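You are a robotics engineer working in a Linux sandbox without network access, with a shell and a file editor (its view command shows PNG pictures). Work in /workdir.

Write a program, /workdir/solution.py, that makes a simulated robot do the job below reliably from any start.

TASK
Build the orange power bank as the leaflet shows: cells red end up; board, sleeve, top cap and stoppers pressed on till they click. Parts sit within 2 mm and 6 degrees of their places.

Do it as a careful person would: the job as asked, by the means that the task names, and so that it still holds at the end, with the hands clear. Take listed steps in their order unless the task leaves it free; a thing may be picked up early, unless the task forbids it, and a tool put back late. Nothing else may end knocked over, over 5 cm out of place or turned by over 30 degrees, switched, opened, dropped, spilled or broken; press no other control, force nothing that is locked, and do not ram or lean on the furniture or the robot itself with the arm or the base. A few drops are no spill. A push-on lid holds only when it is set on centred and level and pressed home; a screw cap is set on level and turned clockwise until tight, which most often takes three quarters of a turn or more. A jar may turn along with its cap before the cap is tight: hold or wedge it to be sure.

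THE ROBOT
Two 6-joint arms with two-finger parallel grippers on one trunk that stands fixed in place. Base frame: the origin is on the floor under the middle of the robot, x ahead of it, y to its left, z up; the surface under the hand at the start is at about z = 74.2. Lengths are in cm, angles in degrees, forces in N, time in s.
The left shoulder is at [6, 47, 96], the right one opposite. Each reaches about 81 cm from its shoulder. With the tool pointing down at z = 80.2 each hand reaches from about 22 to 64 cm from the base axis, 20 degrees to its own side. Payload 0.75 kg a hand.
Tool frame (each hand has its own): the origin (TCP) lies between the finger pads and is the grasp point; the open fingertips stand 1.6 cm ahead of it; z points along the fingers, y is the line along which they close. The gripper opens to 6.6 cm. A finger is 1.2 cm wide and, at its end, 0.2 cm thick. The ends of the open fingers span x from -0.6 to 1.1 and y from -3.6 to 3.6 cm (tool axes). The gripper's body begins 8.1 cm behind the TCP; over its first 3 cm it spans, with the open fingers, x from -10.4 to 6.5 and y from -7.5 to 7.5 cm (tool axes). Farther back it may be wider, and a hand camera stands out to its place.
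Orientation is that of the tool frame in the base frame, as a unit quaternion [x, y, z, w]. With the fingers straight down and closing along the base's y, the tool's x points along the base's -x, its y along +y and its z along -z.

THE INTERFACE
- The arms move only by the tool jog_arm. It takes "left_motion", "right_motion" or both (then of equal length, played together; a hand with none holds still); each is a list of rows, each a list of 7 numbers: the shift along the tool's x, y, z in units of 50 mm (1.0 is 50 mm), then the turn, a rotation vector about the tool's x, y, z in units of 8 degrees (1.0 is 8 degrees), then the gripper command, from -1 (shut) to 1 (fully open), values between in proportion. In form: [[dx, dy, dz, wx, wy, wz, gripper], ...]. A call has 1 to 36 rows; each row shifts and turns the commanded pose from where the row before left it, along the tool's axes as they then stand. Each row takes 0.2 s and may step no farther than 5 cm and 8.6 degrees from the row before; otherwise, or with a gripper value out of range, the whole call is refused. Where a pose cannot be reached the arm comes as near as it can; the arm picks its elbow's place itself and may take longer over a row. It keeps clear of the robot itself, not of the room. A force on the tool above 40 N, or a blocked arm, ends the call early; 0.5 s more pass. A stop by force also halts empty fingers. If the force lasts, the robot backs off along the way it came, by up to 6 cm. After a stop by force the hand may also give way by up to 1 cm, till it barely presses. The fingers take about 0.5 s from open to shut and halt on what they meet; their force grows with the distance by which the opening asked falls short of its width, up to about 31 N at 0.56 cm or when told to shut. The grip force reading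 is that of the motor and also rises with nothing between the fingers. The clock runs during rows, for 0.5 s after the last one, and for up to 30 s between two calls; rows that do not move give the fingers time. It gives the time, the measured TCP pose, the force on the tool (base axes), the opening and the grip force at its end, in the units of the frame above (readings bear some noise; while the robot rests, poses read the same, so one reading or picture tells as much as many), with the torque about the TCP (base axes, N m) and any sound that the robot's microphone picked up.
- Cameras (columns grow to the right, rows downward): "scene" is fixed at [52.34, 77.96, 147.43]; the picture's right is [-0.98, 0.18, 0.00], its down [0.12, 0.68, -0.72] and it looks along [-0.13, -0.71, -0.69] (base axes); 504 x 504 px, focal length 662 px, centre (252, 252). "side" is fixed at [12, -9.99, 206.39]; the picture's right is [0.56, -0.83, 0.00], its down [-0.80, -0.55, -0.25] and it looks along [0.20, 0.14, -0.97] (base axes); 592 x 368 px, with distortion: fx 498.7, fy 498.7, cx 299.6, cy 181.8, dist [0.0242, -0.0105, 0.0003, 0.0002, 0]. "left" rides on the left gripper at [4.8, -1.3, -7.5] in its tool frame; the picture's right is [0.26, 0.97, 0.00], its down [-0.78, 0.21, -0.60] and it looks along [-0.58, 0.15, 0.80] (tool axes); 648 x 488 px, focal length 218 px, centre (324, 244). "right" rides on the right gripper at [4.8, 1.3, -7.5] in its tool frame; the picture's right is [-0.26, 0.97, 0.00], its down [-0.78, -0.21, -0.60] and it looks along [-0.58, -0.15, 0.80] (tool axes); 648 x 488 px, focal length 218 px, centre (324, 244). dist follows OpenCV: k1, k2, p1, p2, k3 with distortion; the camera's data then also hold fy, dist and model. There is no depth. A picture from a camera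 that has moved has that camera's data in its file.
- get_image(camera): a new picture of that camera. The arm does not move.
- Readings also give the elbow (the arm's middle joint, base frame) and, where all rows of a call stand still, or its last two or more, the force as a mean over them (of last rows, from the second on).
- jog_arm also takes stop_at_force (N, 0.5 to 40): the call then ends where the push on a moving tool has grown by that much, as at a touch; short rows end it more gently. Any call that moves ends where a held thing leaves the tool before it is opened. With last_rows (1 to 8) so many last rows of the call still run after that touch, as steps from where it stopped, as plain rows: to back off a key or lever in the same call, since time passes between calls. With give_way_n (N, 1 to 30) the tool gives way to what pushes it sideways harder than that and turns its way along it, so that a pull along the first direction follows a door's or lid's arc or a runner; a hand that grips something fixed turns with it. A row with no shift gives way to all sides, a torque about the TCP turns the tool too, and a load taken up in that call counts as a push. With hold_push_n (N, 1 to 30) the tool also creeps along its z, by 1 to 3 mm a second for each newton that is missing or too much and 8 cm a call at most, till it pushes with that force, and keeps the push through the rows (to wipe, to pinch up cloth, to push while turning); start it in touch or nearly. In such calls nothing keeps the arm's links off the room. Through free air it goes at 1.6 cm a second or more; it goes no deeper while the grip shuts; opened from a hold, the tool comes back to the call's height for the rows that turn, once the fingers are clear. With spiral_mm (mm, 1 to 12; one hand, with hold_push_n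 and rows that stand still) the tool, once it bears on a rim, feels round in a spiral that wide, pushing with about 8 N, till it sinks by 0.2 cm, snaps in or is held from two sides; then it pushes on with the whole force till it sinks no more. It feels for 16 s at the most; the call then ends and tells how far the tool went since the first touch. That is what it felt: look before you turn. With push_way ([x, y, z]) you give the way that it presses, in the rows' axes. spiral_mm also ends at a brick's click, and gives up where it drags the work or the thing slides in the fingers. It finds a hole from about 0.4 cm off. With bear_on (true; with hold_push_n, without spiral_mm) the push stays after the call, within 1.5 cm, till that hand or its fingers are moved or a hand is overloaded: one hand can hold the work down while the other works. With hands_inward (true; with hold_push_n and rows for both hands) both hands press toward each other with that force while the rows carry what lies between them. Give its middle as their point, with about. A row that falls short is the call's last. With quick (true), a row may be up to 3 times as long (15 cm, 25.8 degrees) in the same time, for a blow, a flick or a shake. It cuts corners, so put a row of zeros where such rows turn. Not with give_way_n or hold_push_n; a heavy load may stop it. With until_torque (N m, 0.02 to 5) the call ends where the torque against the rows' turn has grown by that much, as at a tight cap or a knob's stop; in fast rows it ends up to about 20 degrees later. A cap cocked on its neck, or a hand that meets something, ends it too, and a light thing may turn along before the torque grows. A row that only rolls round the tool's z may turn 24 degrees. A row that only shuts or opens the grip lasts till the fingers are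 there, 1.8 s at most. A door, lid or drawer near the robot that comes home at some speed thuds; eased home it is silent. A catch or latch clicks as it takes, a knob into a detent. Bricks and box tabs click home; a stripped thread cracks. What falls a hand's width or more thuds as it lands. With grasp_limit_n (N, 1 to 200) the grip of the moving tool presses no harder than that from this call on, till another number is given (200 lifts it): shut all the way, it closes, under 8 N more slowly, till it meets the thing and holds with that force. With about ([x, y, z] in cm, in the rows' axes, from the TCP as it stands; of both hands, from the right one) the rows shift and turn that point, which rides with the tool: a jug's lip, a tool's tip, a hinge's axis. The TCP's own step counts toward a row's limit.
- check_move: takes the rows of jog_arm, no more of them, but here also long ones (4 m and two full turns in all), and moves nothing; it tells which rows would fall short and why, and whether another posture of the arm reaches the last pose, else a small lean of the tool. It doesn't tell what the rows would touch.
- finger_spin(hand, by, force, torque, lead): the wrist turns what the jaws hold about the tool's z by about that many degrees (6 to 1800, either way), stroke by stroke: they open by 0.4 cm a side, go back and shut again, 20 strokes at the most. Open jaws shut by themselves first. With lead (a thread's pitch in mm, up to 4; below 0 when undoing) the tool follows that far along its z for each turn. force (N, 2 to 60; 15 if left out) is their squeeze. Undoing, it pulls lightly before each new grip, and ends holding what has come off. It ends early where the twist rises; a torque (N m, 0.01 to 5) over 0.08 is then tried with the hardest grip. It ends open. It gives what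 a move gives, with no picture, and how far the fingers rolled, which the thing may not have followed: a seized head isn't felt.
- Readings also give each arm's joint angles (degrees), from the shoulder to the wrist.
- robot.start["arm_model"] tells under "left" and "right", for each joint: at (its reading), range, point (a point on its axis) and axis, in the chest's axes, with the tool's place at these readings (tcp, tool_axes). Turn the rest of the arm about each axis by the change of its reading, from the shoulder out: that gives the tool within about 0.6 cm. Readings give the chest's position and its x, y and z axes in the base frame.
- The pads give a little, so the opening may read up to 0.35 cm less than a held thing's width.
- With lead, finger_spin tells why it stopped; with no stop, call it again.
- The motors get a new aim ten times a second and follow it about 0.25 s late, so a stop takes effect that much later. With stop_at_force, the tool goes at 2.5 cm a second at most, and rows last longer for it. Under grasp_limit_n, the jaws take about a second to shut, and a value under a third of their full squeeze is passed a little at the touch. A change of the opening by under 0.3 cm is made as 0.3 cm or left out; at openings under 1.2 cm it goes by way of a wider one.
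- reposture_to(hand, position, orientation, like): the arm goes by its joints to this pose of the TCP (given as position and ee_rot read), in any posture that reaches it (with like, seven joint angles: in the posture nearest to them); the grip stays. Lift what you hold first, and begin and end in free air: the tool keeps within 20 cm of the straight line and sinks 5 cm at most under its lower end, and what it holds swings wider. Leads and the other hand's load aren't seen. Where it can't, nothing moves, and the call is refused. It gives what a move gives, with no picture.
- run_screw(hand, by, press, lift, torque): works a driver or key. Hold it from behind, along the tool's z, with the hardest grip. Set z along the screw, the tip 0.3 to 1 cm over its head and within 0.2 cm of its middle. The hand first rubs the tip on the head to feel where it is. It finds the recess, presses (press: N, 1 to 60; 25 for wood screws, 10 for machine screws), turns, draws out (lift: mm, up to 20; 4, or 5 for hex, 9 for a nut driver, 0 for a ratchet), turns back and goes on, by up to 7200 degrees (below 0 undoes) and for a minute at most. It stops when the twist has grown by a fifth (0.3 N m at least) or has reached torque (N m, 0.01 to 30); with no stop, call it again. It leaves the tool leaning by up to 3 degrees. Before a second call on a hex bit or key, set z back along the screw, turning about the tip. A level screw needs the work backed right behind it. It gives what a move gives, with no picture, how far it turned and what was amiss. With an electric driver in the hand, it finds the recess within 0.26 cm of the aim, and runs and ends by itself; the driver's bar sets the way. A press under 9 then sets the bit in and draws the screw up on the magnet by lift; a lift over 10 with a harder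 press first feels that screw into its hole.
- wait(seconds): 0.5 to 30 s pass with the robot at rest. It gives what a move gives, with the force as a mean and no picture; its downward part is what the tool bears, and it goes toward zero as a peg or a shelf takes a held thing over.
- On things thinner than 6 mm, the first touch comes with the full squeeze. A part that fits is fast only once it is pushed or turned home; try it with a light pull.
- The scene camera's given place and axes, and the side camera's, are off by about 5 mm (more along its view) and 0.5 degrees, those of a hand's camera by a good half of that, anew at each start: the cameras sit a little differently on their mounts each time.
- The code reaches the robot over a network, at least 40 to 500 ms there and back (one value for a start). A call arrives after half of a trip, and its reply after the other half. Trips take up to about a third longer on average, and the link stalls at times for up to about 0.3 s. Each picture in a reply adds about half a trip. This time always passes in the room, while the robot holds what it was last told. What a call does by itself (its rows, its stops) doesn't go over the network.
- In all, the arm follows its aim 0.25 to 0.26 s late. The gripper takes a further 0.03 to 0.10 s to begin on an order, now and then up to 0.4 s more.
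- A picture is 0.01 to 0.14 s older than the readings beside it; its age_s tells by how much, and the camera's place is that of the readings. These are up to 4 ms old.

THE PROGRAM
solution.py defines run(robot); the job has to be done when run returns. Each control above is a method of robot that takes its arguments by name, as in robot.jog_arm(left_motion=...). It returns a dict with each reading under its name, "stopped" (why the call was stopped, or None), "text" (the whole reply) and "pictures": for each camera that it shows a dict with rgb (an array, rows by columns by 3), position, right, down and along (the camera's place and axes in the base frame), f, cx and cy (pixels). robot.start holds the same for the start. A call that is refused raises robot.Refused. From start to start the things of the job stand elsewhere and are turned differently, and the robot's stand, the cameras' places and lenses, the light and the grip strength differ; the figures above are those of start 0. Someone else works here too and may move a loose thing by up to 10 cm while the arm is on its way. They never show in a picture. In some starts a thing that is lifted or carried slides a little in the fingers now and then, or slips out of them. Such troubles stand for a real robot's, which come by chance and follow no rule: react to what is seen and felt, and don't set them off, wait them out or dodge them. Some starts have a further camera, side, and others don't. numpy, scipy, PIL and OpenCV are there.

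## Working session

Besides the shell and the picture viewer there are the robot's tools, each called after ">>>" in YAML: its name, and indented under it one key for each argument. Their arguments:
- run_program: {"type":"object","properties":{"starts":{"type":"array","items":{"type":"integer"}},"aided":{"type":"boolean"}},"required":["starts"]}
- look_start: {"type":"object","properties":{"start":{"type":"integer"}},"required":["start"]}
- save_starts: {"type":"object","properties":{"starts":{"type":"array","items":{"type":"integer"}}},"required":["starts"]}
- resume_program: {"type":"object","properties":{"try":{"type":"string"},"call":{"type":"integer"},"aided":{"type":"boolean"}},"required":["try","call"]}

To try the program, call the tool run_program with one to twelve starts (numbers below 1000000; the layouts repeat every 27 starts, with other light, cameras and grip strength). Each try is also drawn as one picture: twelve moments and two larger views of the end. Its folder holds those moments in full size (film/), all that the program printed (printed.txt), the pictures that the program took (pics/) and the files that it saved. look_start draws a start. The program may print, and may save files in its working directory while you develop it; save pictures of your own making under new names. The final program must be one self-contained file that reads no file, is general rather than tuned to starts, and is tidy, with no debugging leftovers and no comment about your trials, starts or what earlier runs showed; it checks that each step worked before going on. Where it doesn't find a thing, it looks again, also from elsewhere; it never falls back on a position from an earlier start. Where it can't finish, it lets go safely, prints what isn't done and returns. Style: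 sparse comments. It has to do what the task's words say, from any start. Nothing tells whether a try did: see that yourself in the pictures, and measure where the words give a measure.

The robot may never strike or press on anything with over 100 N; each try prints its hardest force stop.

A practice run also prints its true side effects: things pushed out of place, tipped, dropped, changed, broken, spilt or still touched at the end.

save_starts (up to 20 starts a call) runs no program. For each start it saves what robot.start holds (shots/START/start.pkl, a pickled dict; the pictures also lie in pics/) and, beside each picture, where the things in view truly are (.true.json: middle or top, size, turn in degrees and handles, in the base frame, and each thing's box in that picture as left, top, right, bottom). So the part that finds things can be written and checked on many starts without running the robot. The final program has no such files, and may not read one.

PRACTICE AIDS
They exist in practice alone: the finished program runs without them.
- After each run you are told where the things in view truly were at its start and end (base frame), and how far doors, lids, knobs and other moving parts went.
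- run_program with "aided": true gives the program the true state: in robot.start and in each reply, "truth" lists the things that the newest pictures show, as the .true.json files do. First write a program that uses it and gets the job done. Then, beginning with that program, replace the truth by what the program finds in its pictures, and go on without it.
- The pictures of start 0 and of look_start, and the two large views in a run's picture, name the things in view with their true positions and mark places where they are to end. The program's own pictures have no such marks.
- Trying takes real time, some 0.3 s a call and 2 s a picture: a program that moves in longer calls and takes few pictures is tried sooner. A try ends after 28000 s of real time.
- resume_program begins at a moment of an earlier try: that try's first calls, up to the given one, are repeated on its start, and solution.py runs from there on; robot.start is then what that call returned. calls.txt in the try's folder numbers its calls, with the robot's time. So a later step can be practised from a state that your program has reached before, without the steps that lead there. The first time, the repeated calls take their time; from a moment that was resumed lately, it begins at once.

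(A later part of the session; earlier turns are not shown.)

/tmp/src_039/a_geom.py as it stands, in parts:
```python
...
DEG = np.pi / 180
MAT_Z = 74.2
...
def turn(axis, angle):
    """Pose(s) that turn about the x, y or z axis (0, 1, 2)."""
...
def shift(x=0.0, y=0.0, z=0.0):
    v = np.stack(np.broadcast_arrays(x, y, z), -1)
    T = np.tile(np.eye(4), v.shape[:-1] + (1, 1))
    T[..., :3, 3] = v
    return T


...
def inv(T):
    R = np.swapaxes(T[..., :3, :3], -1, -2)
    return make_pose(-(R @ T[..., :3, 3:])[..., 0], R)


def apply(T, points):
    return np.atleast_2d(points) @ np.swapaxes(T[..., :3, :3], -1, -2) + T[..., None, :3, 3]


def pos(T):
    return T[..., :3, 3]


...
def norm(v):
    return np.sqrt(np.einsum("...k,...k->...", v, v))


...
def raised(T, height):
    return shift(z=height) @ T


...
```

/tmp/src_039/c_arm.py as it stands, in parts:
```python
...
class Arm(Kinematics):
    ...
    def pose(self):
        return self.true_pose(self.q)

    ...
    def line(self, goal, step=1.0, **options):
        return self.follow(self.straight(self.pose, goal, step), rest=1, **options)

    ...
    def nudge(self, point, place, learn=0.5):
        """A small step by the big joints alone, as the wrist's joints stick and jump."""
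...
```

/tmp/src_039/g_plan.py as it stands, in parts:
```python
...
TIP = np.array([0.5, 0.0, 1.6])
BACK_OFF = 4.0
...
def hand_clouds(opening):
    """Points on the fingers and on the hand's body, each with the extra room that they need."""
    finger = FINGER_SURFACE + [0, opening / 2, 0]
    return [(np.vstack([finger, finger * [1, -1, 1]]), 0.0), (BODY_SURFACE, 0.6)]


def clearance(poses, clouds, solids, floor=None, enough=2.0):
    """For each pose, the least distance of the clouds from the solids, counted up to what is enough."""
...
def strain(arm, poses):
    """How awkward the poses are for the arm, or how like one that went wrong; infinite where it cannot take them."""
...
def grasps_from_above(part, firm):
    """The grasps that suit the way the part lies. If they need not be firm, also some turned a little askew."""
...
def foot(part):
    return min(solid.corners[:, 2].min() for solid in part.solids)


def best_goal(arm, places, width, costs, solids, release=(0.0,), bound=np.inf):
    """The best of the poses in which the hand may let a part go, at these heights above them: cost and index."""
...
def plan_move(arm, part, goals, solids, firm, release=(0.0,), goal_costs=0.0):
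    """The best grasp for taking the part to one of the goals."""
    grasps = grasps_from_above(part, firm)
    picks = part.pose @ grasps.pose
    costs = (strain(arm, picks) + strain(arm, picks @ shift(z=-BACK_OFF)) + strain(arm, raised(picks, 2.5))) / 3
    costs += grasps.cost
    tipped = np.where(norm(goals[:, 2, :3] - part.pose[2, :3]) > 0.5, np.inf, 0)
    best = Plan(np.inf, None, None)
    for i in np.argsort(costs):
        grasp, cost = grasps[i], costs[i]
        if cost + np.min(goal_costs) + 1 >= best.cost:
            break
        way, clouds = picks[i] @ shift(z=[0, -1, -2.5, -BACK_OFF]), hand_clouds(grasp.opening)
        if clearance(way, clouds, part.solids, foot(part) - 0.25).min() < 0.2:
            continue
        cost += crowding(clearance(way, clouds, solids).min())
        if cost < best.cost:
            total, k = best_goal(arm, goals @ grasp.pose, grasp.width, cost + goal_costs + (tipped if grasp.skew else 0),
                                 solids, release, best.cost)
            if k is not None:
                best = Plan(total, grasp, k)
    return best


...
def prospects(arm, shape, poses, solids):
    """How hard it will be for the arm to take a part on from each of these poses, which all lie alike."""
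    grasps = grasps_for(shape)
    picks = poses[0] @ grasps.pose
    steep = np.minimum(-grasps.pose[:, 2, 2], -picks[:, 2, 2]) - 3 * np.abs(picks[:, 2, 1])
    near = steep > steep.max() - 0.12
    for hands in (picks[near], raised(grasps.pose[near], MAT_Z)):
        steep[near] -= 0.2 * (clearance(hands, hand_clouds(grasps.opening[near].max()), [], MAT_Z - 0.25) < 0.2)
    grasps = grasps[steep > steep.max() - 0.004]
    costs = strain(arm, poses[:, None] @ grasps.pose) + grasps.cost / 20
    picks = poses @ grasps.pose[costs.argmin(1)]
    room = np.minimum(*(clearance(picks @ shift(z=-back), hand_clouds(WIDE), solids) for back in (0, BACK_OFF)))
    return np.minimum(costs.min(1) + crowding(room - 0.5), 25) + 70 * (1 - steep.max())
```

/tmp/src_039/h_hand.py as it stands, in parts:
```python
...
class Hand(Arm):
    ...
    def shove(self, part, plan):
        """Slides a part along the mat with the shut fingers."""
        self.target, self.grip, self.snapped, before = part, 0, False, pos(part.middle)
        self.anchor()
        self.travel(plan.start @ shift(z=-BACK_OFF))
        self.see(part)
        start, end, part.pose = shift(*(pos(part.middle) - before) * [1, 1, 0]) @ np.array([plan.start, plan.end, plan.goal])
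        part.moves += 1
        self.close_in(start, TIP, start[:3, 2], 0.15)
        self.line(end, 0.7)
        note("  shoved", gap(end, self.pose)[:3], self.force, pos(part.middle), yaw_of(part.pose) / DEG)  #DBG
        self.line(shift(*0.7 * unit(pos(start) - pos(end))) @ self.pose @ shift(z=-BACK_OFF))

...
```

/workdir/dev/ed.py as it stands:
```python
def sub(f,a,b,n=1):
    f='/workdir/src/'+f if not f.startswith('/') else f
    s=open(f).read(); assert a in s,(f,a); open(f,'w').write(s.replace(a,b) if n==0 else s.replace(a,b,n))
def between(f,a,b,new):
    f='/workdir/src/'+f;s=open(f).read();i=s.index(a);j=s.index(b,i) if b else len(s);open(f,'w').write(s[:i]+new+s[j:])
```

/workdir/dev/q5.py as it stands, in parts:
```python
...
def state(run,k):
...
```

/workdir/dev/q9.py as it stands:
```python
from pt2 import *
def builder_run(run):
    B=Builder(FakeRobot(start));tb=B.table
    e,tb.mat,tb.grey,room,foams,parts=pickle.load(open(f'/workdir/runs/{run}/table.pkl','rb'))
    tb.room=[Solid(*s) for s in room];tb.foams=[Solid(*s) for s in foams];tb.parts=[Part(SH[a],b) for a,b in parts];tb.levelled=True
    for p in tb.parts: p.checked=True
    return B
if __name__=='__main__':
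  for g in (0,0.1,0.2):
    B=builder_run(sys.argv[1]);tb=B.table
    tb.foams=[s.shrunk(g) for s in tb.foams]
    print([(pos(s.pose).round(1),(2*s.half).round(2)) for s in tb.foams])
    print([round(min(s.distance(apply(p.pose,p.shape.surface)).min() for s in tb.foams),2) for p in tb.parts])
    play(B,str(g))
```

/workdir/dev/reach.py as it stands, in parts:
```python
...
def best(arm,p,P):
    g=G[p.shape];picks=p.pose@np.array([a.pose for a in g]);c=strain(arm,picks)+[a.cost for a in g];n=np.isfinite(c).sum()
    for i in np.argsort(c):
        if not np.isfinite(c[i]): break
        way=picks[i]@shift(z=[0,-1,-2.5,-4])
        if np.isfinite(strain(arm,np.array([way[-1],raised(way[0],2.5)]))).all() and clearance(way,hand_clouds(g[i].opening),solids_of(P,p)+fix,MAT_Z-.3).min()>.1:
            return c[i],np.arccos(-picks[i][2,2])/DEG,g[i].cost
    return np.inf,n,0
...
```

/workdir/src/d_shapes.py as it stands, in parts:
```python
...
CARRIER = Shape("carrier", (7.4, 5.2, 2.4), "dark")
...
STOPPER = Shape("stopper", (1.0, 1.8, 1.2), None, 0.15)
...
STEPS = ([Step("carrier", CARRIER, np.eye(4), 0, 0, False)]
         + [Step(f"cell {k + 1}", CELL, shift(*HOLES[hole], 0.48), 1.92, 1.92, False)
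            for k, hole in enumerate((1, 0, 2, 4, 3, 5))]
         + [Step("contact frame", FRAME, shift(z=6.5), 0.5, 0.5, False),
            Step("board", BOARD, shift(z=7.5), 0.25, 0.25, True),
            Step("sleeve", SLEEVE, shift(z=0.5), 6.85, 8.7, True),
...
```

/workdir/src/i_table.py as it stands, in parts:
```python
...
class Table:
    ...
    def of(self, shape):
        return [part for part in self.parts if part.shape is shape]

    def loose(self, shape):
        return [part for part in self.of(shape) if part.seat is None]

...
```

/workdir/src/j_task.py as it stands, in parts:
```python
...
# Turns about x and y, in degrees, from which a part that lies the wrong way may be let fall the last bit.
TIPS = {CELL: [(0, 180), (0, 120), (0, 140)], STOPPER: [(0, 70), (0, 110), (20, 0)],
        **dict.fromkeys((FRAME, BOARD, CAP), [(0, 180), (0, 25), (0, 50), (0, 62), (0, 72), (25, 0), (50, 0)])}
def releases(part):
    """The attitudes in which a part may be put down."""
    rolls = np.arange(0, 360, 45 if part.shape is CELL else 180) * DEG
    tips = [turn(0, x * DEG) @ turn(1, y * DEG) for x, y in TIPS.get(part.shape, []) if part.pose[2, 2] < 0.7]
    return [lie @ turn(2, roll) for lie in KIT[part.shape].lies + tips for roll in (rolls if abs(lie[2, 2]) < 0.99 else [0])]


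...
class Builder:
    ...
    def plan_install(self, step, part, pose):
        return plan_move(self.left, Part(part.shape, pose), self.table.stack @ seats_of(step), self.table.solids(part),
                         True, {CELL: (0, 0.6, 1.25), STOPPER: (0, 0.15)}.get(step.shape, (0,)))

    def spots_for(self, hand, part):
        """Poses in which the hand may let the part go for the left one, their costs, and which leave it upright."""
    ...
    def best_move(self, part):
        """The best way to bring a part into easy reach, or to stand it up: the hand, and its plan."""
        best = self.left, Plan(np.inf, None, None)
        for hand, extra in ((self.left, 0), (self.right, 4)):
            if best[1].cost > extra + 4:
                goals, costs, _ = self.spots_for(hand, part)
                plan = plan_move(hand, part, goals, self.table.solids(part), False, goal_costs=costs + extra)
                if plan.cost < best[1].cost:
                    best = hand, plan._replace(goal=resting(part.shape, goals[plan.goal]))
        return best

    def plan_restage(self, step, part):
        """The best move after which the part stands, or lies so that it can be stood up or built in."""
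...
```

```bash
cd /workdir && cat > dev/q31.py <<'E'
from q9 import *
import q5,time
def at(run,k):
    B=builder_run(run);H,tb=q5.state(run,k);B.table.parts=tb.parts
    c=tb.of(CARRIER)[0];B.table.stack=c.pose
    for p in tb.parts:
        if norm(pos(p.middle)[:2]-pos(c.pose)[:2])<3.3: p.seat=inv(c.pose)@p.pose
    return B
if __name__=='__main__':
    B=at('041_start264',100);part=B.table.loose(STOPPER)[0];step=STEPS[-1]
    print(pos(part.middle),part.pose[:3,:3],B.table.mat)
    solids=B.table.solids(part)
    g=grasps_from_above(part,False)
    for hand in (B.left,B.right):
        picks=part.pose@g.pose
        costs=(strain(hand,picks)+strain(hand,picks@shift(z=-BACK_OFF))+strain(hand,raised(picks,2.5)))/3+g.cost
        n=0
        for i in np.argsort(costs):
            if not np.isfinite(costs[i]): break
            way,clouds=picks[i]@shift(z=[0,-1,-2.5,-BACK_OFF]),hand_clouds(g[i].opening)
            a=clearance(way,clouds,part.solids,foot(part)-0.25).min()
            bs=[clearance(way,clouds,[s]).min() for s in solids]
            n+=1
            if n<25 or (a>0.2 and min(bs)>0.04): print(hand.side,'%.1f'%costs[i],g[i].width,'skew %.0f lean %.0f'%(g[i].skew/DEG,np.arccos(-picks[i][2,2])/DEG),'own %.2f other %.2f'%(a,min(bs)),np.argmin(bs)-len(solids))
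        print(hand.side,n)
E
cd dev && python q31.py 2>&1 | head -70
```

```text
[59.21 -1.24 74.68] [[-0.13 -0.97  0.21]
 [ 0.03  0.21  0.98]
 [-0.99  0.13 -0.  ]] [40.7 17.9]
left 14.2 1.2 skew -10 lean 53 own -0.62 other -0.59 -35
left 14.3 1.2 skew -10 lean 53 own -2.86 other -1.26 -26
left 15.4 1.2 skew -10 lean 59 own -1.74 other -0.99 -23
left 16.0 1.2 skew -20 lean 47 own 0.21 other 1.04 -35
left 17.2 1.2 skew -10 lean 53 own -0.53 other -0.68 -35
left 17.3 1.2 skew -10 lean 53 own -2.77 other -1.37 -26
left 17.7 1.2 skew -20 lean 41 own 0.24 other -0.64 -35
left 18.4 1.2 skew -10 lean 59 own -1.66 other -0.93 -23
left 19.0 1.2 skew -20 lean 47 own 0.31 other 0.93 -35
left 9
right 13.0 1.8 skew -20 lean 42 own -1.08 other -1.70 -1
right 14.2 1.8 skew -20 lean 48 own -0.06 other -1.61 -1
right 14.5 1.8 skew -20 lean 48 own -2.58 other -1.69 -1
right 14.7 1.8 skew -30 lean 37 own 0.04 other -1.67 -1
right 15.0 1.8 skew -20 lean 42 own -1.01 other -1.70 -1
right 15.7 1.8 skew -20 lean 54 own -1.19 other -1.67 -1
right 15.7 1.8 skew -20 lean 54 own -4.05 other -1.66 -1
right 15.8 1.2 skew 30 lean 41 own 0.23 other 0.88 -1
right 16.0 1.8 skew -30 lean 42 own -0.02 other -1.33 -1
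right 16.2 1.8 skew -20 lean 48 own 0.00 other -1.68 -1
right 16.2 1.2 skew 30 lean 41 own 0.13 other -1.49 -1
right 16.5 1.8 skew -20 lean 48 own -2.51 other -1.69 -1
right 16.5 1.8 skew -20 lean 42 own 0.15 other -1.55 -3
right 16.6 1.8 skew -30 lean 42 own -1.08 other -1.70 -1
right 16.7 1.8 skew -30 lean 37 own 0.12 other -1.65 -1
right 17.0 1.8 skew -20 lean 42 own -0.93 other -1.68 -1
right 17.4 1.2 skew 30 lean 47 own 0.20 other -0.26 -1
right 17.7 1.8 skew -20 lean 54 own -1.13 other -1.67 -1
right 17.7 1.2 skew 30 lean 47 own -1.37 other -1.56 -1
right 17.7 1.8 skew -20 lean 54 own -3.99 other -1.68 -1
right 17.8 1.8 skew -30 lean 48 own -0.06 other -1.61 -1
right 17.9 1.8 skew -30 lean 42 own 0.05 other -1.26 -1
right 18.2 1.8 skew -20 lean 48 own 0.07 other -1.65 -1
right 18.5 1.8 skew -20 lean 48 own -2.44 other -1.69 -1
right 18.8 1.2 skew 30 lean 41 own 0.34 other 0.99 -1
right 53
```

```bash
cd /workdir/dev && cat > q32.py <<'E'
from q31 import *
B=at(sys.argv[1],int(sys.argv[2]));part=B.table.loose(STOPPER)[0];step=STEPS[-1]
print(pos(part.middle),part.pose[2,:3])
t=time.time()
for hand in (B.left,B.right):
    goals,costs,up=B.spots_for(hand,part)
    plan=plan_move(hand,part,goals,B.table.solids(part),False,goal_costs=costs)
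    if plan.grasp is not None: print(hand.side,'%.1f'%plan.cost,plan.grasp.width,plan.grasp.skew/DEG,np.arccos(-(part.pose@plan.grasp.pose)[2,2])/DEG,pos(goals[plan.goal]),goals[plan.goal][2,:3],costs[plan.goal])
    else: print(hand.side,None)
print('%.0f s'%(time.time()-t));t=time.time()
hand,plan=B.plan_restage(step,part)
print(hand.side,plan.cost,plan.grasp is not None and (plan.grasp.skew/DEG,pos(plan.goal),plan.goal[2,:3]),len(part.dead_ends),'%.0f s'%(time.time()-t))
d=B.plan_install(step,part,part.pose);print('direct',d.cost)
E
python q32.py 041_start264 100; grep -n "see stopper" ../runs/041_start215/log.txt | head -8
```

```text
[59.21 -1.24 74.68] [-0.99  0.13 -0.  ]
left None
right None
1 s
left inf False 0 1 s
direct inf
333:  see stopper #130 [0.   0.01 0.  ] [0.1 0.  0.1] 0.93 50
350:  see stopper #134 [-0.02 -0.01 -0.01] [-0.2 -0.1  1.5] 0.80 66
355:  see stopper #136 [ 0.03  0.   -0.01] [ 0.3 -0.1  0.9] 0.82 67
362:  see stopper #141 [-0.01  0.01 -0.01] [0.1 0.1 0.1] 0.83 66
367:  see stopper #143 [-0.07 -0.01  0.  ] [ 0.2  0.2 -0.1] 0.90 64
374:  see stopper #148 [ 0.03 -0.01 -0.02] [ 0.2 -0.1 -0.1] 0.90 66
379:  see stopper #150 [-0.   -0.12  0.  ] [ 0.3  0.1 -0. ] 0.83 65
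386:  see stopper #155 [0.02 0.11 0.01] [0.3 0.  1.3] 0.90 57
```

```bash
cd /workdir && cp -r src /tmp/src_041 && cat > /tmp/e1.py <<'E'
import sys;sys.path.insert(0,'/workdir/dev')
from ed import *
sub('j_task.py','STOPPER: [(0, 70), (0, 110), (20, 0)],','STOPPER: [(0, 9), (0, 70), (0, 110), (20, 0)],')
sub('j_task.py','''    tips = [turn(0, x * DEG) @ turn(1, y * DEG) for x, y in TIPS.get(part.shape, []) if part.pose[2, 2] < 0.7]
''','''    tips = [turn(0, x * DEG) @ turn(1, y * DEG) for x, y in TIPS.get(part.shape, [])
            if part.pose[2, 2] < 0.7 or part.shape is STOPPER]
''')
sub('j_task.py','''        for hand, extra in ((self.left, 0), (self.right, 4)):
            if best[1].cost > extra + 4:
                goals, costs, _ = self.spots_for(hand, part)
                plan = plan_move(hand, part, goals, self.table.solids(part), False, goal_costs=costs + extra)
''','''        for drop, (hand, extra) in itertools.product((0, 0.4), ((self.left, 0), (self.right, 4))):
            if best[1].cost > extra + 4 and not (drop and (best[1].cost < np.inf or part.shape is not STOPPER)):
                goals, costs, _ = self.spots_for(hand, part)
                plan = plan_move(hand, part, raised(goals, drop), self.table.solids(part), False, goal_costs=costs + extra)
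''')
sub('g_plan.py','''    for hands in (picks[near], raised(grasps.pose[near], MAT_Z)):
        steep[near] -= 0.2 * (clearance(''','''    for hands, weight in ((picks[near], 0.3), (raised(grasps.pose[near], MAT_Z), 0.15)):
        steep[near] -= weight * (clearance(''')
sub('g_plan.py','''    costs += grasps.cost
    tipped''','''    costs += grasps.cost + 8 * firm * (grasps.pose[:, 2, 2] > -0.8)
    tipped''')
sub('h_hand.py','''        self.line(end, 0.7)
''','''        if self.line(end, 0.7):
            self.nudge(TIP, apply(end, TIP)[0], learn=0)
''')
E
cat dev/ed.py; python /tmp/e1.py && python build.py dbg 6 1300 && cd dev && for a in "041_start264 100" "041_start215 134" "041_start215 130" "041_start206 119"; do echo "-- $a"; python q32.py $a; done
```

```text
def sub(f,a,b,n=1):
    f='/workdir/src/'+f if not f.startswith('/') else f
    s=open(f).read(); assert a in s,(f,a); open(f,'w').write(s.replace(a,b) if n==0 else s.replace(a,b,n))
def between(f,a,b,new):
    f='/workdir/src/'+f;s=open(f).read();i=s.index(a);j=s.index(b,i) if b else len(s);open(f,'w').write(s[:i]+new+s[j:])
2525 lines
-- 041_start264 100
[59.21 -1.24 74.68] [-0.99  0.13 -0.  ]
left None
right None
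1 s
right 80.04646146131228 (np.float64(29.999999999999996), array([26.28,  4.56, 74.7 ]), array([-1.,  0.,  0.])) 0 2 s
direct inf
-- 041_start215 134
[58.28  6.38 74.7 ] [-1.  0.  0.]
left 37.6 1.2 0.0 23.911804655511506 [44.46 18.03 74.7 ] [-1.  0.  0.] 31.423870417251475
right None
2 s
left 37.58186869911268 (np.float64(0.0), array([44.46, 18.03, 74.7 ]), array([-1.,  0.,  0.])) 0 4 s
direct inf
-- 041_start215 130
[55.42 31.76 74.79] [ 0. -0.  1.]
left 3.1 1.8 0.0 0.114776591882082 [41.3  14.45 74.2 ] [0. 0. 1.] 2.2329363126427713
right None
1 s
left 3.0641964541992484 (np.float64(0.0), array([41.3 , 14.45, 74.2 ]), array([0., 0., 1.])) 0 0 s
direct 2.3802646317634535
-- 041_start206 119
[43.32 16.43 74.78] [-1.  0. -0.]
left 11.8 1.8 0.0 36.053411820343136 [43.47 16.35 74.28] [-0.16  0.    0.99] 3.4309692069365876
right None
4 s
left 11.804910357438548 (np.float64(0.0), array([43.46, 16.35, 74.2 ]), array([-0.,  0.,  1.])) 0 4 s
direct 23.208601479833654
```

```bash
cd /workdir/dev && cat > q33.py <<'E'
from q31 import *
B=at('041_start264',100);part=B.table.loose(STOPPER)[0]
solids=B.table.solids(part);hand=B.left
g=grasps_from_above(part,False);picks=part.pose@g.pose
costs=(strain(hand,picks)+strain(hand,picks@shift(z=-BACK_OFF))+strain(hand,raised(picks,2.5)))/3+g.cost
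goals,gc,_=B.spots_for(hand,part)
ok=(norm(goals[:,2,:3]-part.pose[2,:3])<0.5)&np.isfinite(gc)
print(np.unique(goals[ok][:,2,:3].round(2),axis=0))
for i in np.argsort(costs)[:9]:
    way,clouds=picks[i]@shift(z=[0,-1,-2.5,-BACK_OFF]),hand_clouds(g[i].opening)
    if clearance(way,clouds,part.solids,foot(part)-0.25).min()<0.2: continue
    P=goals[ok]@g[i].pose
    print(i,g[i].skew/DEG,picks[i][2,:3],np.unique(P[:,2,:3].round(2),axis=0),np.isfinite(strain(hand,P)).sum())
    for c,e in hand_clouds(1.8): print('  low',np.unique(((P[:,2,:3]@c.T).min(1)+P[:,2,3]-1.3*e-MAT_Z).round(2)), 'pick',apply(picks[i],c)[:,2].min()-1.3*e-MAT_Z,foot(part))
E
python q33.py
```

```text
[[-1.    0.    0.  ]
 [-0.94  0.   -0.34]
 [-0.94  0.    0.34]]
1207 -20.0 [-0.73 -0.   -0.69] [[-0.84 -0.28 -0.47]
 [-0.8   0.04 -0.59]
 [-0.67  0.36 -0.64]] 194
  low [-0.32 -0.31 -0.21] pick -0.1617031423878501 74.0826569941701
  low [-3.03 -1.27 -0.84] pick 0.13362580945103275 74.0826569941701
1522 -20.0 [ 0.65  0.   -0.76] [[ 0.6  -0.36 -0.71]
 [ 0.74 -0.04 -0.67]
 [ 0.78  0.28 -0.56]] 272
  low [-0.19 -0.16 -0.06] pick 0.008447783220447036 74.0826569941701
  low [-5.38 -2.58 -2.17] pick -0.12508830911322377 74.0826569941701
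1214 -20.0 [-0.73 -0.   -0.69] [[-0.84 -0.28 -0.47]
 [-0.8   0.04 -0.59]
 [-0.67  0.36 -0.64]] 194
  low [-0.23 -0.12] pick -0.05872982774506852 74.0826569941701
  low [-2.94 -1.18 -0.76] pick 0.23659912409381434 74.0826569941701
```

```bash
cd /workdir && cat > /tmp/e1.py <<'E'
import sys;sys.path.insert(0,'/workdir/dev')
from ed import *
between('j_task.py','    tips = [turn(0, x * DEG)','    return [lie @','''    tips = [turn(0, x * DEG) @ turn(1, y * DEG) for x, y in TIPS.get(part.shape, [])]
    if part.shape is STOPPER:
        tips.append(shift(*-pos(part.pose)) @ part.pose)
    elif part.pose[2, 2] > 0.7:
        tips = []
''')
sub('j_task.py','''        for drop, (hand, extra) in itertools.product((0, 0.4), ((self.left, 0), (self.right, 4))):
            if best[1].cost > extra + 4 and not (drop and (best[1].cost < np.inf or part.shape is not STOPPER)):
                goals, costs, _ = self.spots_for(hand, part)
                plan = plan_move(hand, part, raised(goals, drop), self.table.solids(part), False, goal_costs=costs + extra)
''','''        for hand, extra in ((self.left, 0), (self.right, 4)):
            if best[1].cost > extra + 4:
                goals, costs, _ = self.spots_for(hand, part)
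                plan = plan_move(hand, part, goals, self.table.solids(part), False, goal_costs=costs + extra)
''')
E
python /tmp/e1.py && python build.py dbg 6 1300 && cd dev && grep -n "see stopper" ../runs/041_start{210,237}/log.txt | cut -c1-60 | head -30; for a in "041_start264 100" "041_start264 91" ; do echo "-- $a"; python q32.py $a; done
```

```text
2528 lines
../runs/041_start210/log.txt:232:  see stopper #87 [ 0.01  0
../runs/041_start210/log.txt:251:  see stopper #91 [-0.02 -0
../runs/041_start210/log.txt:277:  see stopper #114 [ 0.08  
../runs/041_start210/log.txt:282:  see stopper #116 [-0.1   
../runs/041_start210/log.txt:289:  see stopper #121 [ 0.02  
../runs/041_start210/log.txt:294:  see stopper #123 [ 0.04  
../runs/041_start210/log.txt:301:  see stopper #128 [ 0.02 -
../runs/041_start210/log.txt:306:  see stopper #130 [ 0.02 -
../runs/041_start210/log.txt:313:  see stopper #135 [-0.   -
../runs/041_start210/log.txt:318:  see stopper #137 [ 0.08  
../runs/041_start210/log.txt:325:  see stopper #142 [ 0.    
../runs/041_start210/log.txt:330:  see stopper #144 [-0.03 -
../runs/041_start210/log.txt:337:  see stopper #149 [-0.05 -
../runs/041_start210/log.txt:386:  see stopper #166 [-0.03 -
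../runs/041_start210/log.txt:393:  see stopper #171 [-0.02 -
../runs/041_start210/log.txt:445:  see stopper #189 [-0.05 -
../runs/041_start210/log.txt:452:  see stopper #194 [-0.03 -
../runs/041_start237/log.txt:236:  see stopper #87 [-0.02  0
../runs/041_start237/log.txt:278:  see stopper #98 [-0.39  0
../runs/041_start237/log.txt:328:  see stopper #129 [ 0.01  
../runs/041_start237/log.txt:353:  see stopper #138 [ 0.09 -
../runs/041_start237/log.txt:378:  see stopper #147 [ 0.04 -
../runs/041_start237/log.txt:403:  see stopper #156 [ 0.03 -
../runs/041_start237/log.txt:428:  see stopper #165 [ 0.06 -
../runs/041_start237/log.txt:433:  see stopper #167 [ 0.23  
../runs/041_start237/log.txt:440:  see stopper #172 [ 0.01 -
../runs/041_start237/log.txt:445:  see stopper #174 [-0.06 -
../runs/041_start237/log.txt:452:  see stopper #179 [ 0.14 -
../runs/041_start237/log.txt:501:  see stopper #196 [-0.07 -
../runs/041_start237/log.txt:508:  see stopper #201 [-0.   -
-- 041_start264 100
[59.21 -1.24 74.68] [-0.99  0.13 -0.  ]
left 54.6 1.2 -20.0 46.64719720810093 [53.92 38.37 74.81] [-0.99  0.13 -0.  ] 32.997895703223975
right 74.5 1.2 29.999999999999996 40.647199536245914 [26.3   4.43 74.81] [-0.99  0.13 -0.  ] 54.38793783512388
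1 s
left 54.60404476469425 (np.float64(-20.0), array([53.86, 38.4 , 74.7 ]), array([-1., -0.,  0.])) 0 3 s
direct inf
-- 041_start264 91
[59.35 -0.71 74.73] [-1. -0. -0.]
left 75.4 1.2 -29.999999999999996 41.89087244946527 [32.26 25.6  74.7 ] [-1. -0. -0.] 50.73159327831104
right 74.8 1.8 -29.999999999999996 36.002974145610814 [25.1  -0.15 74.7 ] [-1. -0. -0.] 52.99587869542422
1 s
left 78.00639495475158 (np.float64(-29.999999999999996), array([31.12, 25.24, 74.7 ]), array([-1.,  0.,  0.])) 1 12 s
direct inf
```

>>> run_program:
  starts: [264,291,215,206,223]
  aided: true

```text
start 264: the program ran to its end; ended at 1031 s after 572 calls; force stops 0; side effects: none; picture: runs/042_start264/film.png
truly, at the start (base frame, cm): cell carrier middle [47.1, 6.2, 75.4], turned -58.0 degrees; lithium cell middle [43.7, 38.0, 77.4], turned 88.0 degrees; lithium cell middle [47.0, 29.5, 77.4], turned -50.0 degrees; lithium cell middle [46.4, -6.2, 77.4], turned -138.0 degrees; lithium cell middle [38.0, 30.0, 77.4], turned -34.0 degrees; lithium cell middle [37.1, 21.8, 77.4], turned 162.0 degrees; lithium cell middle [26.7, 34.5, 77.4], turned 6.0 degrees; contact frame middle [37.4, -3.1, 74.8], turned 174.0 degrees; charger board middle [57.4, 4.0, 75.0], turned -17.0 degrees; case sleeve middle [55.8, 34.7, 76.8], turned -77.0 degrees; top cap middle [26.9, 22.2, 74.7], turned 91.0 degrees; dust stopper middle [36.9, 5.1, 74.8], turned -152.0 degrees; dust stopper middle [58.8, -2.0, 74.7], turned 0.0 degrees; upper cover middle [28.5, -14.0, 74.7], turned -90.0 degrees; back shell middle [45.5, -14.5, 75.1], turned -90.0 degrees; flex cable middle [40.0, -24.0, 74.8], turned -90.0 degrees
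truly, at the end (base frame, cm): cell carrier middle [41.3, 12.3, 75.4], turned -29.0 degrees; lithium cell middle [38.9, 12.4, 77.9], turned 47.0 degrees; lithium cell middle [42.7, 10.2, 77.9], turned -50.0 degrees; lithium cell middle [40.0, 14.3, 77.9], turned -62.0 degrees; lithium cell middle [41.9, 13.3, 77.9], turned 54.0 degrees; lithium cell middle [40.8, 11.3, 77.9], turned 163.0 degrees; lithium cell middle [43.8, 12.2, 77.9], turned -18.0 degrees; contact frame middle [41.3, 12.2, 81.3], turned 151.0 degrees; charger board middle [41.3, 12.2, 82.5], turned 151.0 degrees; case sleeve middle [41.3, 12.3, 79.1], turned -29.0 degrees; top cap middle [41.3, 12.3, 83.4], turned 151.0 degrees; dust stopper middle [43.1, 11.3, 84.0], turned 151.0 degrees; dust stopper middle [39.6, 13.2, 84.0], turned -29.0 degrees; speaker box middle [28.5, -37.0, 75.2], turned -90.0 degrees; camera window middle [28.0, -31.0, 75.1], turned -90.0 degrees; lower cover middle [28.5, -24.0, 74.7], turned -90.0 degrees
The power bank is built.
END calls 572 t 1031.0 cpu 134

start 291: the program ran to its end; ended at 1048 s after 571 calls; force stops 0; side effects: none; picture: runs/042_start291/film.png
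truly, at the start (base frame, cm): cell carrier middle [47.1, 6.2, 75.4], turned -58.0 degrees; lithium cell middle [43.7, 37.9, 77.4], turned 88.0 degrees; lithium cell middle [47.0, 29.5, 77.4], turned -50.0 degrees; lithium cell middle [46.4, -6.2, 77.4], turned -138.0 degrees; lithium cell middle [38.0, 30.0, 77.4], turned -34.0 degrees; lithium cell middle [37.1, 21.8, 77.4], turned 162.0 degrees; lithium cell middle [26.7, 34.5, 77.4], turned 6.0 degrees; contact frame middle [37.4, -3.1, 74.8], turned 174.0 degrees; charger board middle [57.4, 4.0, 75.0], turned -17.0 degrees; case sleeve middle [55.8, 34.7, 76.8], turned -77.0 degrees; top cap middle [26.9, 22.2, 74.7], turned 91.0 degrees; dust stopper middle [36.9, 5.1, 74.8], turned -152.0 degrees; dust stopper middle [58.8, -2.0, 74.7], turned 0.0 degrees; upper cover middle [28.5, -14.0, 74.7], turned -90.0 degrees; back shell middle [45.5, -14.5, 75.1], turned -90.0 degrees; lower cover middle [28.5, -24.0, 74.7], turned -90.0 degrees
truly, at the end (base frame, cm): cell carrier middle [39.5, 11.9, 75.4], turned -75.0 degrees; lithium cell middle [40.6, 12.2, 77.9], turned 126.0 degrees; lithium cell middle [37.9, 13.8, 77.9], turned -92.0 degrees; lithium cell middle [39.0, 9.5, 77.9], turned -82.0 degrees; lithium cell middle [38.5, 11.6, 77.9], turned 161.0 degrees; lithium cell middle [41.2, 10.1, 77.9], turned 14.0 degrees; contact frame middle [39.5, 11.9, 81.3], turned 105.0 degrees; charger board middle [39.5, 11.9, 82.5], turned 105.0 degrees; case sleeve middle [39.5, 11.9, 79.1], turned -75.0 degrees; top cap middle [39.5, 11.9, 83.4], turned 105.0 degrees; dust stopper middle [40.1, 10.0, 84.0], turned 105.0 degrees; dust stopper middle [39.0, 13.9, 84.0], turned 105.0 degrees; speaker box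 middle [28.5, -37.0, 75.2], turned -90.0 degrees; camera window middle [28.0, -31.0, 75.1], turned -90.0 degrees; lower cover middle [28.5, -24.0, 74.7], turned -90.0 degrees; board cleaner bottle middle [15.0, 71.3, 103.4], turned 0.0 degrees
The power bank is built.
END calls 571 t 1048.0 cpu 146

start 215: the program ran to its end; ended at 800 s after 493 calls; force stops 0; side effects: none; picture: runs/042_start215/film.png
truly, at the start (base frame, cm): cell carrier middle [47.6, 1.4, 75.4], turned -173.0 degrees; lithium cell middle [53.9, 36.4, 77.4], turned -176.0 degrees; lithium cell middle [52.3, 25.1, 77.4], turned -124.0 degrees; lithium cell middle [36.1, 8.7, 77.4], turned 108.0 degrees; lithium cell middle [41.0, 34.5, 77.4], turned 30.0 degrees; lithium cell middle [29.8, 13.8, 77.4], turned 91.0 degrees; lithium cell middle [36.8, -3.4, 77.4], turned -8.0 degrees; contact frame middle [34.2, 24.9, 74.8], turned 52.0 degrees; charger board middle [56.1, -3.7, 75.0], turned -173.0 degrees; case sleeve middle [43.0, 12.7, 76.8], turned 7.0 degrees; top cap middle [33.0, 37.6, 74.7], turned -145.0 degrees; dust stopper middle [51.9, 11.4, 74.8], turned -173.0 degrees; dust stopper middle [54.9, 31.3, 74.8], turned -74.0 degrees; upper cover middle [28.5, -14.0, 74.7], turned -90.0 degrees; back shell middle [45.5, -14.5, 75.1], turned -90.0 degrees; flex cable middle [40.0, -24.0, 74.8], turned -90.0 degrees
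truly, at the end (base frame, cm): cell carrier middle [25.6, 6.2, 75.4], turned -76.0 degrees; lithium cell middle [27.2, 4.4, 77.9], turned 42.0 degrees; lithium cell middle [24.0, 8.1, 77.9], turned -170.0 degrees; lithium cell middle [26.7, 6.5, 77.9], turned 145.0 degrees; lithium cell middle [25.1, 3.8, 77.9], turned -31.0 degrees; lithium cell middle [24.5, 5.9, 77.9], turned 59.0 degrees; lithium cell middle [26.1, 8.6, 77.9], turned -73.0 degrees; contact frame middle [25.6, 6.2, 81.3], turned 104.0 degrees; charger board middle [25.6, 6.2, 82.5], turned -75.0 degrees; case sleeve middle [25.6, 6.2, 79.1], turned 104.0 degrees; top cap middle [25.6, 6.2, 83.4], turned 105.0 degrees; dust stopper middle [25.1, 8.1, 84.0], turned 104.0 degrees; dust stopper middle [26.1, 4.3, 84.0], turned -75.0 degrees; speaker box middle [28.5, -37.0, 75.2], turned -90.0 degrees; camera window middle [28.0, -31.0, 75.1], turned -90.0 degrees; lower cover middle [28.5, -24.0, 74.7], turned -90.0 degrees
The power bank is built.
END calls 493 t 800.2 cpu 112

start 206: the program ran to its end; ended at 1026 s after 575 calls; force stops 0; side effects: none; picture: runs/042_start206/film.png
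truly, at the start (base frame, cm): cell carrier middle [52.5, 6.3, 75.4], turned -178.0 degrees; lithium cell middle [36.6, 31.7, 77.4], turned 28.0 degrees; lithium cell middle [47.0, 29.5, 77.4], turned -50.0 degrees; lithium cell middle [57.3, -4.7, 77.4], turned 142.0 degrees; lithium cell middle [29.7, 41.7, 77.4], turned -63.0 degrees; lithium cell middle [29.9, 25.6, 77.4], turned -93.0 degrees; lithium cell middle [35.0, 22.7, 77.4], turned 90.0 degrees; contact frame middle [33.0, -6.0, 74.8], turned 178.0 degrees; charger board middle [27.7, 11.3, 75.4], turned 155.0 degrees; case sleeve middle [42.0, 14.3, 76.8], turned -176.0 degrees; top cap middle [29.9, 34.0, 74.7], turned -104.0 degrees; dust stopper middle [51.6, 16.3, 74.8], turned -140.0 degrees; dust stopper middle [57.0, 23.9, 74.8], turned 13.0 degrees; upper cover middle [28.5, -14.0, 74.7], turned -90.0 degrees; lower cover middle [28.5, -24.0, 74.7], turned -90.0 degrees; back shell middle [45.5, -14.5, 75.1], turned -90.0 degrees
truly, at the end (base frame, cm): cell carrier middle [26.6, 4.5, 75.4], turned 76.0 degrees; lithium cell middle [27.7, 4.2, 77.9], turned -4.0 degrees; lithium cell middle [25.1, 2.6, 77.9], turned 177.0 degrees; lithium cell middle [26.1, 6.8, 77.9], turned 155.0 degrees; lithium cell middle [27.1, 2.1, 77.9], turned -147.0 degrees; lithium cell middle [28.2, 6.3, 77.9], turned -159.0 degrees; contact frame middle [26.6, 4.5, 81.3], turned -104.0 degrees; charger board middle [26.6, 4.5, 82.5], turned 76.0 degrees; case sleeve middle [26.6, 4.5, 79.1], turned -104.0 degrees; top cap middle [26.6, 4.5, 83.4], turned -104.0 degrees; dust stopper middle [27.1, 6.4, 84.0], turned -108.0 degrees; dust stopper middle [26.2, 2.5, 84.0], turned 78.0 degrees; speaker box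 middle [28.5, -37.0, 75.2], turned -90.0 degrees; camera window middle [28.0, -31.0, 75.1], turned -90.0 degrees; board cleaner bottle middle [15.0, 71.3, 103.4], turned 0.0 degrees; lower cover middle [28.5, -24.0, 74.7], turned -90.0 degrees
The power bank is built.
END calls 575 t 1025.8 cpu 199

start 223: the program ran to its end; ended at 955 s after 504 calls; force stops 0; side effects: none; picture: runs/042_start223/film.png
truly, at the start (base frame, cm): cell carrier middle [33.2, 33.3, 75.4], turned -108.0 degrees; lithium cell middle [45.7, 38.6, 77.4], turned 68.0 degrees; lithium cell middle [47.0, 29.5, 77.4], turned -50.0 degrees; lithium cell middle [57.2, 22.2, 77.4], turned 4.0 degrees; lithium cell middle [34.9, 41.9, 77.4], turned 92.0 degrees; lithium cell middle [34.6, 21.3, 77.4], turned 81.0 degrees; lithium cell middle [26.5, 16.6, 77.4], turned 38.0 degrees; contact frame middle [42.5, 18.4, 74.8], turned -88.0 degrees; charger board middle [41.4, 8.8, 75.0], turned -170.0 degrees; case sleeve middle [44.0, -1.3, 76.8], turned -105.0 degrees; top cap middle [55.9, 35.2, 74.7], turned 76.0 degrees; dust stopper middle [46.9, 6.0, 74.8], turned 32.0 degrees; dust stopper middle [59.4, 6.0, 74.5], turned -9.0 degrees; upper cover middle [28.5, -14.0, 74.7], turned -90.0 degrees; back shell middle [45.5, -14.5, 75.1], turned -90.0 degrees; flex cable middle [40.0, -24.0, 74.8], turned -90.0 degrees
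truly, at the end (base frame, cm): cell carrier middle [34.1, 33.1, 75.4], turned -108.0 degrees; lithium cell middle [35.1, 32.7, 77.9], turned 85.0 degrees; lithium cell middle [33.1, 33.4, 77.9], turned -52.0 degrees; lithium cell middle [34.5, 30.6, 77.9], turned 128.0 degrees; lithium cell middle [35.8, 34.8, 77.9], turned -144.0 degrees; lithium cell middle [32.4, 31.3, 77.9], turned 10.0 degrees; lithium cell middle [33.7, 35.5, 77.9], turned -169.0 degrees; contact frame middle [34.1, 33.0, 81.3], turned -108.0 degrees; charger board middle [34.1, 33.0, 82.5], turned -107.0 degrees; case sleeve middle [34.1, 33.1, 79.1], turned 72.0 degrees; top cap middle [34.1, 33.1, 83.4], turned -108.0 degrees; dust stopper middle [33.5, 31.2, 84.0], turned 71.0 degrees; dust stopper middle [34.7, 35.0, 84.0], turned 73.0 degrees; speaker box middle [28.5, -37.0, 75.2], turned -90.0 degrees; camera window middle [28.0, -31.0, 75.1], turned -90.0 degrees; board cleaner bottle middle [15.0, 71.3, 103.4], turned 0.0 degrees
The power bank is built.
END calls 504 t 955.1 cpu 151
```

```bash
cd /workdir; for d in runs/042*; do echo "--- $d"; grep -E "== (restage|shove)|== stopper|!!|  put |TEXT [^h]" $d/log.txt | sed -E 's/ bias.*//; s/array//g; s/\s+/ /g' | cut -c1-130 | head -30; done
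```

```text
--- runs/042_start206
== restage carrier left 19.3 [53.13 5.9 74.2 ] -> [26.9 4.4 74.2] [0. 0. 1.] lean 12 skew 0
 put (([26.9, 4.4, 74.2]), ([0., 0., 1.]))
!! cell 5 the fingers missed the cell
== restage cell left 14.1 [57.89 -5.16 74.2 ] -> [32.9 23.9 74.2] [0. 0. 1.] lean 48 skew 0
 put (([32.9, 23.9, 74.2]), ([0., 0., 1.]))
== restage sleeve left 13.9 [42.89 9.63 76.83] -> [41.9 11.9 74.2] [0. 0. 1.] lean 32 skew 0
 put (([41.9, 11.9, 74.2]), ([0., 0., 1.]))
== stopper 1 2.8 [52.29 15.94 74.23] lean 0 1.0 0.0
== restage stopper left 36.0 [62.64 20.8 74.62] -> [43.56 16.98 74.7 ] [-1. 0. 0.] lean 26 skew 0
 put (([43.56, 16.98, 74.7 ]), ([-1., 0., 0.]))
== restage stopper left 12.0 [43.64 16.86 74.74] -> [43.31 16.35 74.2 ] [-0. 0. 1.] lean 36 skew 0
 put (([43.32, 16.35, 74.28]), ([-0.16, 0. , 0.99]))
== stopper 2 2.4 [43.39 16.3 74.23] lean 0 1.0 0.0
--- runs/042_start215
== restage carrier left 12.7 [48.36 1.77 74.2 ] -> [26.15 6.65 74.2 ] [0. 0. 1.] lean 12 skew 0
 put (([26.15, 6.65, 74.2 ]), ([0., 0., 1.]))
== restage board right 19.6 [56.99 -3.29 74.21] -> [41.15 -0.85 74.2 ] [0. 0. 1.] lean 24 skew 0
== restage board right 19.1 [56.99 -3.29 74.21] -> [41.15 -0.85 74.2 ] [0. 0. 1.] lean 24 skew 0
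 put (([41.15, -0.85, 74.2 ]), ([0., 0., 1.]))
== restage sleeve right 24.6 [43.2 17.29 76.83] -> [41.15 6.65 74.2 ] [0. 0. 1.] lean 38 skew 0
 put (([41.15, 6.65, 74.2 ]), ([0., 0., 1.]))
== stopper 1 2.4 [55.5 31.75 74.23] lean 0 1.8 0.0
== stopper 2 3.4 [52.56 11.75 74.24] lean 6 1.8 0.0
--- runs/042_start223
== restage sleeve left 13.3 [48.14 -2.58 76.8 ] -> [40.4 12.2 74.2] [0. 0. 1.] lean 45 skew 0
 put (([40.4, 12.2, 74.2]), ([0., 0., 1.]))
== stopper 1 3.2 [46.84 5.92 74.18] lean 6 1.0 0.0
== restage stopper left 41.7 [58.75 5.88 74.45] -> [40.7 14.22 74.7 ] [-1. 0. 0.] lean 30 skew -10
 put (([40.78, 14.16, 74.7 ]), ([-1., -0., 0.]))
== restage stopper left 11.4 [40.64 14.19 74.73] -> [40.35 13.61 74.2 ] [-0. 0. 1.] lean 36 skew 0
 put (([40.33, 13.63, 74.28]), ([-0.16, 0. , 0.99]))
== stopper 2 2.3 [40.47 13.45 74.2 ] lean 0 1.0 0.0
--- runs/042_start264
== restage carrier left 9.1 [47.38 6.87 74.2 ] -> [40.7 13.4 74.2] [0. 0. 1.] lean 6 skew 0
 put (([40.7, 13.4, 74.2]), ([0., 0., 1.]))
== restage board left 10.3 [57.73 4.75 74.18] -> [33.2 29.9 74.2] [0. 0. 1.] lean 24 skew 0
 put (([33.2, 29.9, 74.2]), ([0., 0., 1.]))
== restage sleeve left 18.4 [59.98 36.58 76.8 ] -> [30.2 34.4 74.2] [0. 0. 1.] lean 32 skew 0
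 put (([30.2, 34.4, 74.2]), ([0., 0., 1.]))
== stopper 1 3.9 [37.19 5.61 74.17] lean 6 1.8 0.0
== restage stopper left 59.2 [59.1 -1.8 74.61] -> [53.86 38.4 74.7 ] [-1. -0. -0.] lean 46 skew -20
 put (([32.6 , 25.36, 74.82]), ([-0.99, 0.14, 0.01]))
== restage stopper left 16.8 [32.69 25.63 74.73] -> [33.2 30. 74.2] [-0. 0. 1.] lean 30 skew 0
 put (([33.2 , 29.99, 74.28]), ([-0.16, 0. , 0.99]))
== restage stopper left 36.6 [33.36 29.89 74.72] -> [33.2 29.3 74.7] [-1. 0. 0.] lean 0 skew 0
 put (([33.2 , 29.3 , 74.71]), ([-1. , -0. , -0.01]))
== restage stopper left 12.5 [33.13 29.48 74.73] -> [33.2 30. 74.2] [-0. 0. 1.] lean 36 skew 0
 put (([33.2 , 25.49, 74.28]), ([-0.16, 0. , 0.99]))
== stopper 2 3.0 [33.16 25.52 74.21] lean 0 1.8 0.0
--- runs/042_start291
== restage carrier left 9.5 [47.46 6.83 74.2 ] -> [39.35 13.1 74.2 ] [0. 0. 1.] lean 6 skew 0
 put (([39.35, 13.1 , 74.2 ]), ([0., 0., 1.]))
 TEXT stopped in row 5 (left hand): the held thing left the tool; the commanded pose is now the measured one
!! cell 4 the cell did not come up with the hand
== restage board left 10.2 [57.83 4.71 74.21] -> [33.35 29.6 74.2 ] [0. 0. 1.] lean 24 skew 0
!! board the board is not where it was
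== restage board left 9.4 [61.17 10.89 74.1 ] -> [33.35 29.6 74.2 ] [0. 0. 1.] lean 16 skew 0
 put (([33.35, 29.6 , 74.2 ]), ([0., 0., 1.]))
== restage sleeve left 18.5 [60.05 36.59 76.8 ] -> [30.35 34.1 74.2 ] [0. 0. 1.] lean 32 skew 0
 put (([30.35, 34.1 , 74.2 ]), ([0., 0., 1.]))
== stopper 1 5.0 [37.25 5.54 74.17] lean 18 1.8 0.0
== restage stopper left 58.1 [59.23 -1.86 74.71] -> [54.05 38.08 74.7 ] [-1. 0. 0.] lean 48 skew -20
 put False
 put False
 put False
 put False
 put False
!! stopper 2 the stopper cannot be put down
 put (([33.35, 26. , 75.16]), ([-0.11, 0.99, -0.01]))
== restage stopper left 11.2 [33.59 25.88 75.1 ] -> [33.61 26.6 74.2 ] [0. 0. 1.] lean 42 skew 0
 put (([33.56, 26.6 , 74.51]), ([0. , 0.34, 0.94]))
== stopper 2 2.8 [33.47 26.59 74.19] lean 0 1.0 0.0
```

```bash
cd /workdir && W=150 ./lg 042_start291 "== restage stopper left 58" 24 | sed -E 's/\s+/ /g'; W=150 ./lg 042_start264 "== restage stopper left 16.8" 12 | sed -E 's/\s+/ /g'
```

```text
== restage stopper left 58.1 [59.23 -1.86 74.71] -> [54.05 38.08 74.7 ] [-1. 0. 0.] lean 48 skew -20
 see stopper #104 [0.06 0. 0. ] [-0.1 0.1 0.3] 0.57 57
 grip [-0.02 0.06 0.02] [0.2 0. 0.06] 1.05 32.5
 put False
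 put False
 put False
 put False
 put False
!! stopper 2 the stopper cannot be put down
 at call 472
 held stopper #105 [-0.02 0.01 -0.01] [ 3.5 6.5 -0.1] 0.69 29
 put (array([33.35, 26. , 75.16]), array([-0.11, 0.99, -0.01]))
 held stopper #110 [-0.02 -0.01 -0.04] [ 0.4 0. -0.2] 0.72 30
 see stopper #111 [-0.06 -0.03 -0. ] [ 0.1 -0. -0.7] 0.77 57
 hint stopper [33.6 26.48 75.1 ] [-0. 1. 0.] 0.71 256
== restage stopper left 11.2 [33.59 25.88 75.1 ] -> [33.61 26.6 74.2 ] [0. 0. 1.] lean 42 skew 0
 see stopper #116 [ 0.03 -0.01 0.01] [ 0. -0.1 1.5] 0.92 57
 grip [-0.06 0.05 0.01] [ 0.06 -0.09 0.05] 0.84 32.8
 put (array([33.56, 26.6 , 74.51]), array([0. , 0.34, 0.94]))
 held stopper #117 [ 0.04 0.03 -0.02] [ 0.1 -3.9 -0.2] 0.94 12
 see stopper #118 [-0.13 -0.01 0. ] [ 0.1 -0. 0.4] 0.85 52
 hint stopper [33.46 26.59 74.79] [ 0. -0. 1.] 0.82 250
== stopper 2 2.8 [33.47 26.59 74.19] lean 0 1.0 0.0
 see stopper #123 [-0.04 0.01 0. ] [0.1 0. 1. ] 0.83 54
== restage stopper left 16.8 [32.69 25.63 74.73] -> [33.2 30. 74.2] [-0. 0. 1.] lean 30 skew 0
 see stopper #98 [ 0. 0.01 -0.02] [ 0.1 -0.1 0.2] 0.88 66
 grip [-0. -0.04 0.02] [-0.22 0.12 0.14] 1.61 33.3
 put (array([33.2 , 29.99, 74.28]), array([-0.16, 0. , 0.99]))
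 held stopper #99 [ 0.02 -0.03 -0.02] [-3.2 0.2 0.4] 0.74 41
 see stopper #100 [-0.06 -0.18 -0. ] [-0.3 0. 0.9] 0.63 69
 hint stopper [33.36 29.29 74.72] [-1. 0. -0.] 0.84 306
== restage stopper left 36.6 [33.36 29.89 74.72] -> [33.2 29.3 74.7] [-1. 0. 0.] lean 0 skew 0
 see stopper #105 [-0.02 0.05 -0.02] [0.1 0.2 0.4] 0.87 69
 grip [-0.03 -0. -0.04] [ 0.03 -0.28 0.41] 1.61 32.7
 put (array([33.2 , 29.3 , 74.71]), array([-1. , -0. , -0.01]))
 held stopper #106 [-0.01 -0.04 0.04] [-1.9 -0.2 -0.3] 0.58 41
```

```bash
cd /workdir/dev && cat > q33.py <<'E'
from q31 import *
B=at('042_start291',104);part=B.table.loose(STOPPER)[0]
print(part.pose)
hand,plan=B.plan_restage(STEPS[-1],part)
print(plan.cost,plan.grasp.skew/DEG,len(part.dead_ends))
solids=B.table.solids(part)
for name,gp in (('skew',plan.grasp.pose),('square',plan.grasp.square)):
  for drop in (0,0.4,1.0):
    goals,gc,_=B.spots_for(hand,part)
    P=raised(goals,drop)@gp
    st=strain(hand,P)+strain(hand,raised(P,3))
    low=np.min([(P[:,2,:3]@c.T).min(1)+P[:,2,3]-1.3*e-MAT_Z for c,e in hand_clouds(1.65)],0)
    ok=np.isfinite(st+gc)
    print(name,drop,ok.sum(),(ok&(low>-0.05)).sum(),low[ok].max(),best_goal(hand,P,1.05,gc,solids))
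E
python q33.py
```

```text
[[-0.   -0.98  0.19 59.23]
 [ 0.    0.19  0.98 -1.86]
 [-1.    0.   -0.   74.71]
 [ 0.    0.    0.    1.  ]]
56.79817958750988 -20.0 0
skew 0 502 157 -0.043920099760768494 (np.float64(36.9180915031106), np.int64(196))
skew 0.4 513 231 0.3560799002392372 (np.float64(36.90388754204475), np.int64(196))
skew 1.0 527 238 0.9560799002392315 (np.float64(36.8516205828359), np.int64(196))
square 0 395 152 -0.043920099760768494 (inf, None)
square 0.4 409 152 0.3560799002392372 (inf, None)
square 1.0 433 283 0.9560799002392315 (np.float64(57.53626218742845), np.int64(154))
```

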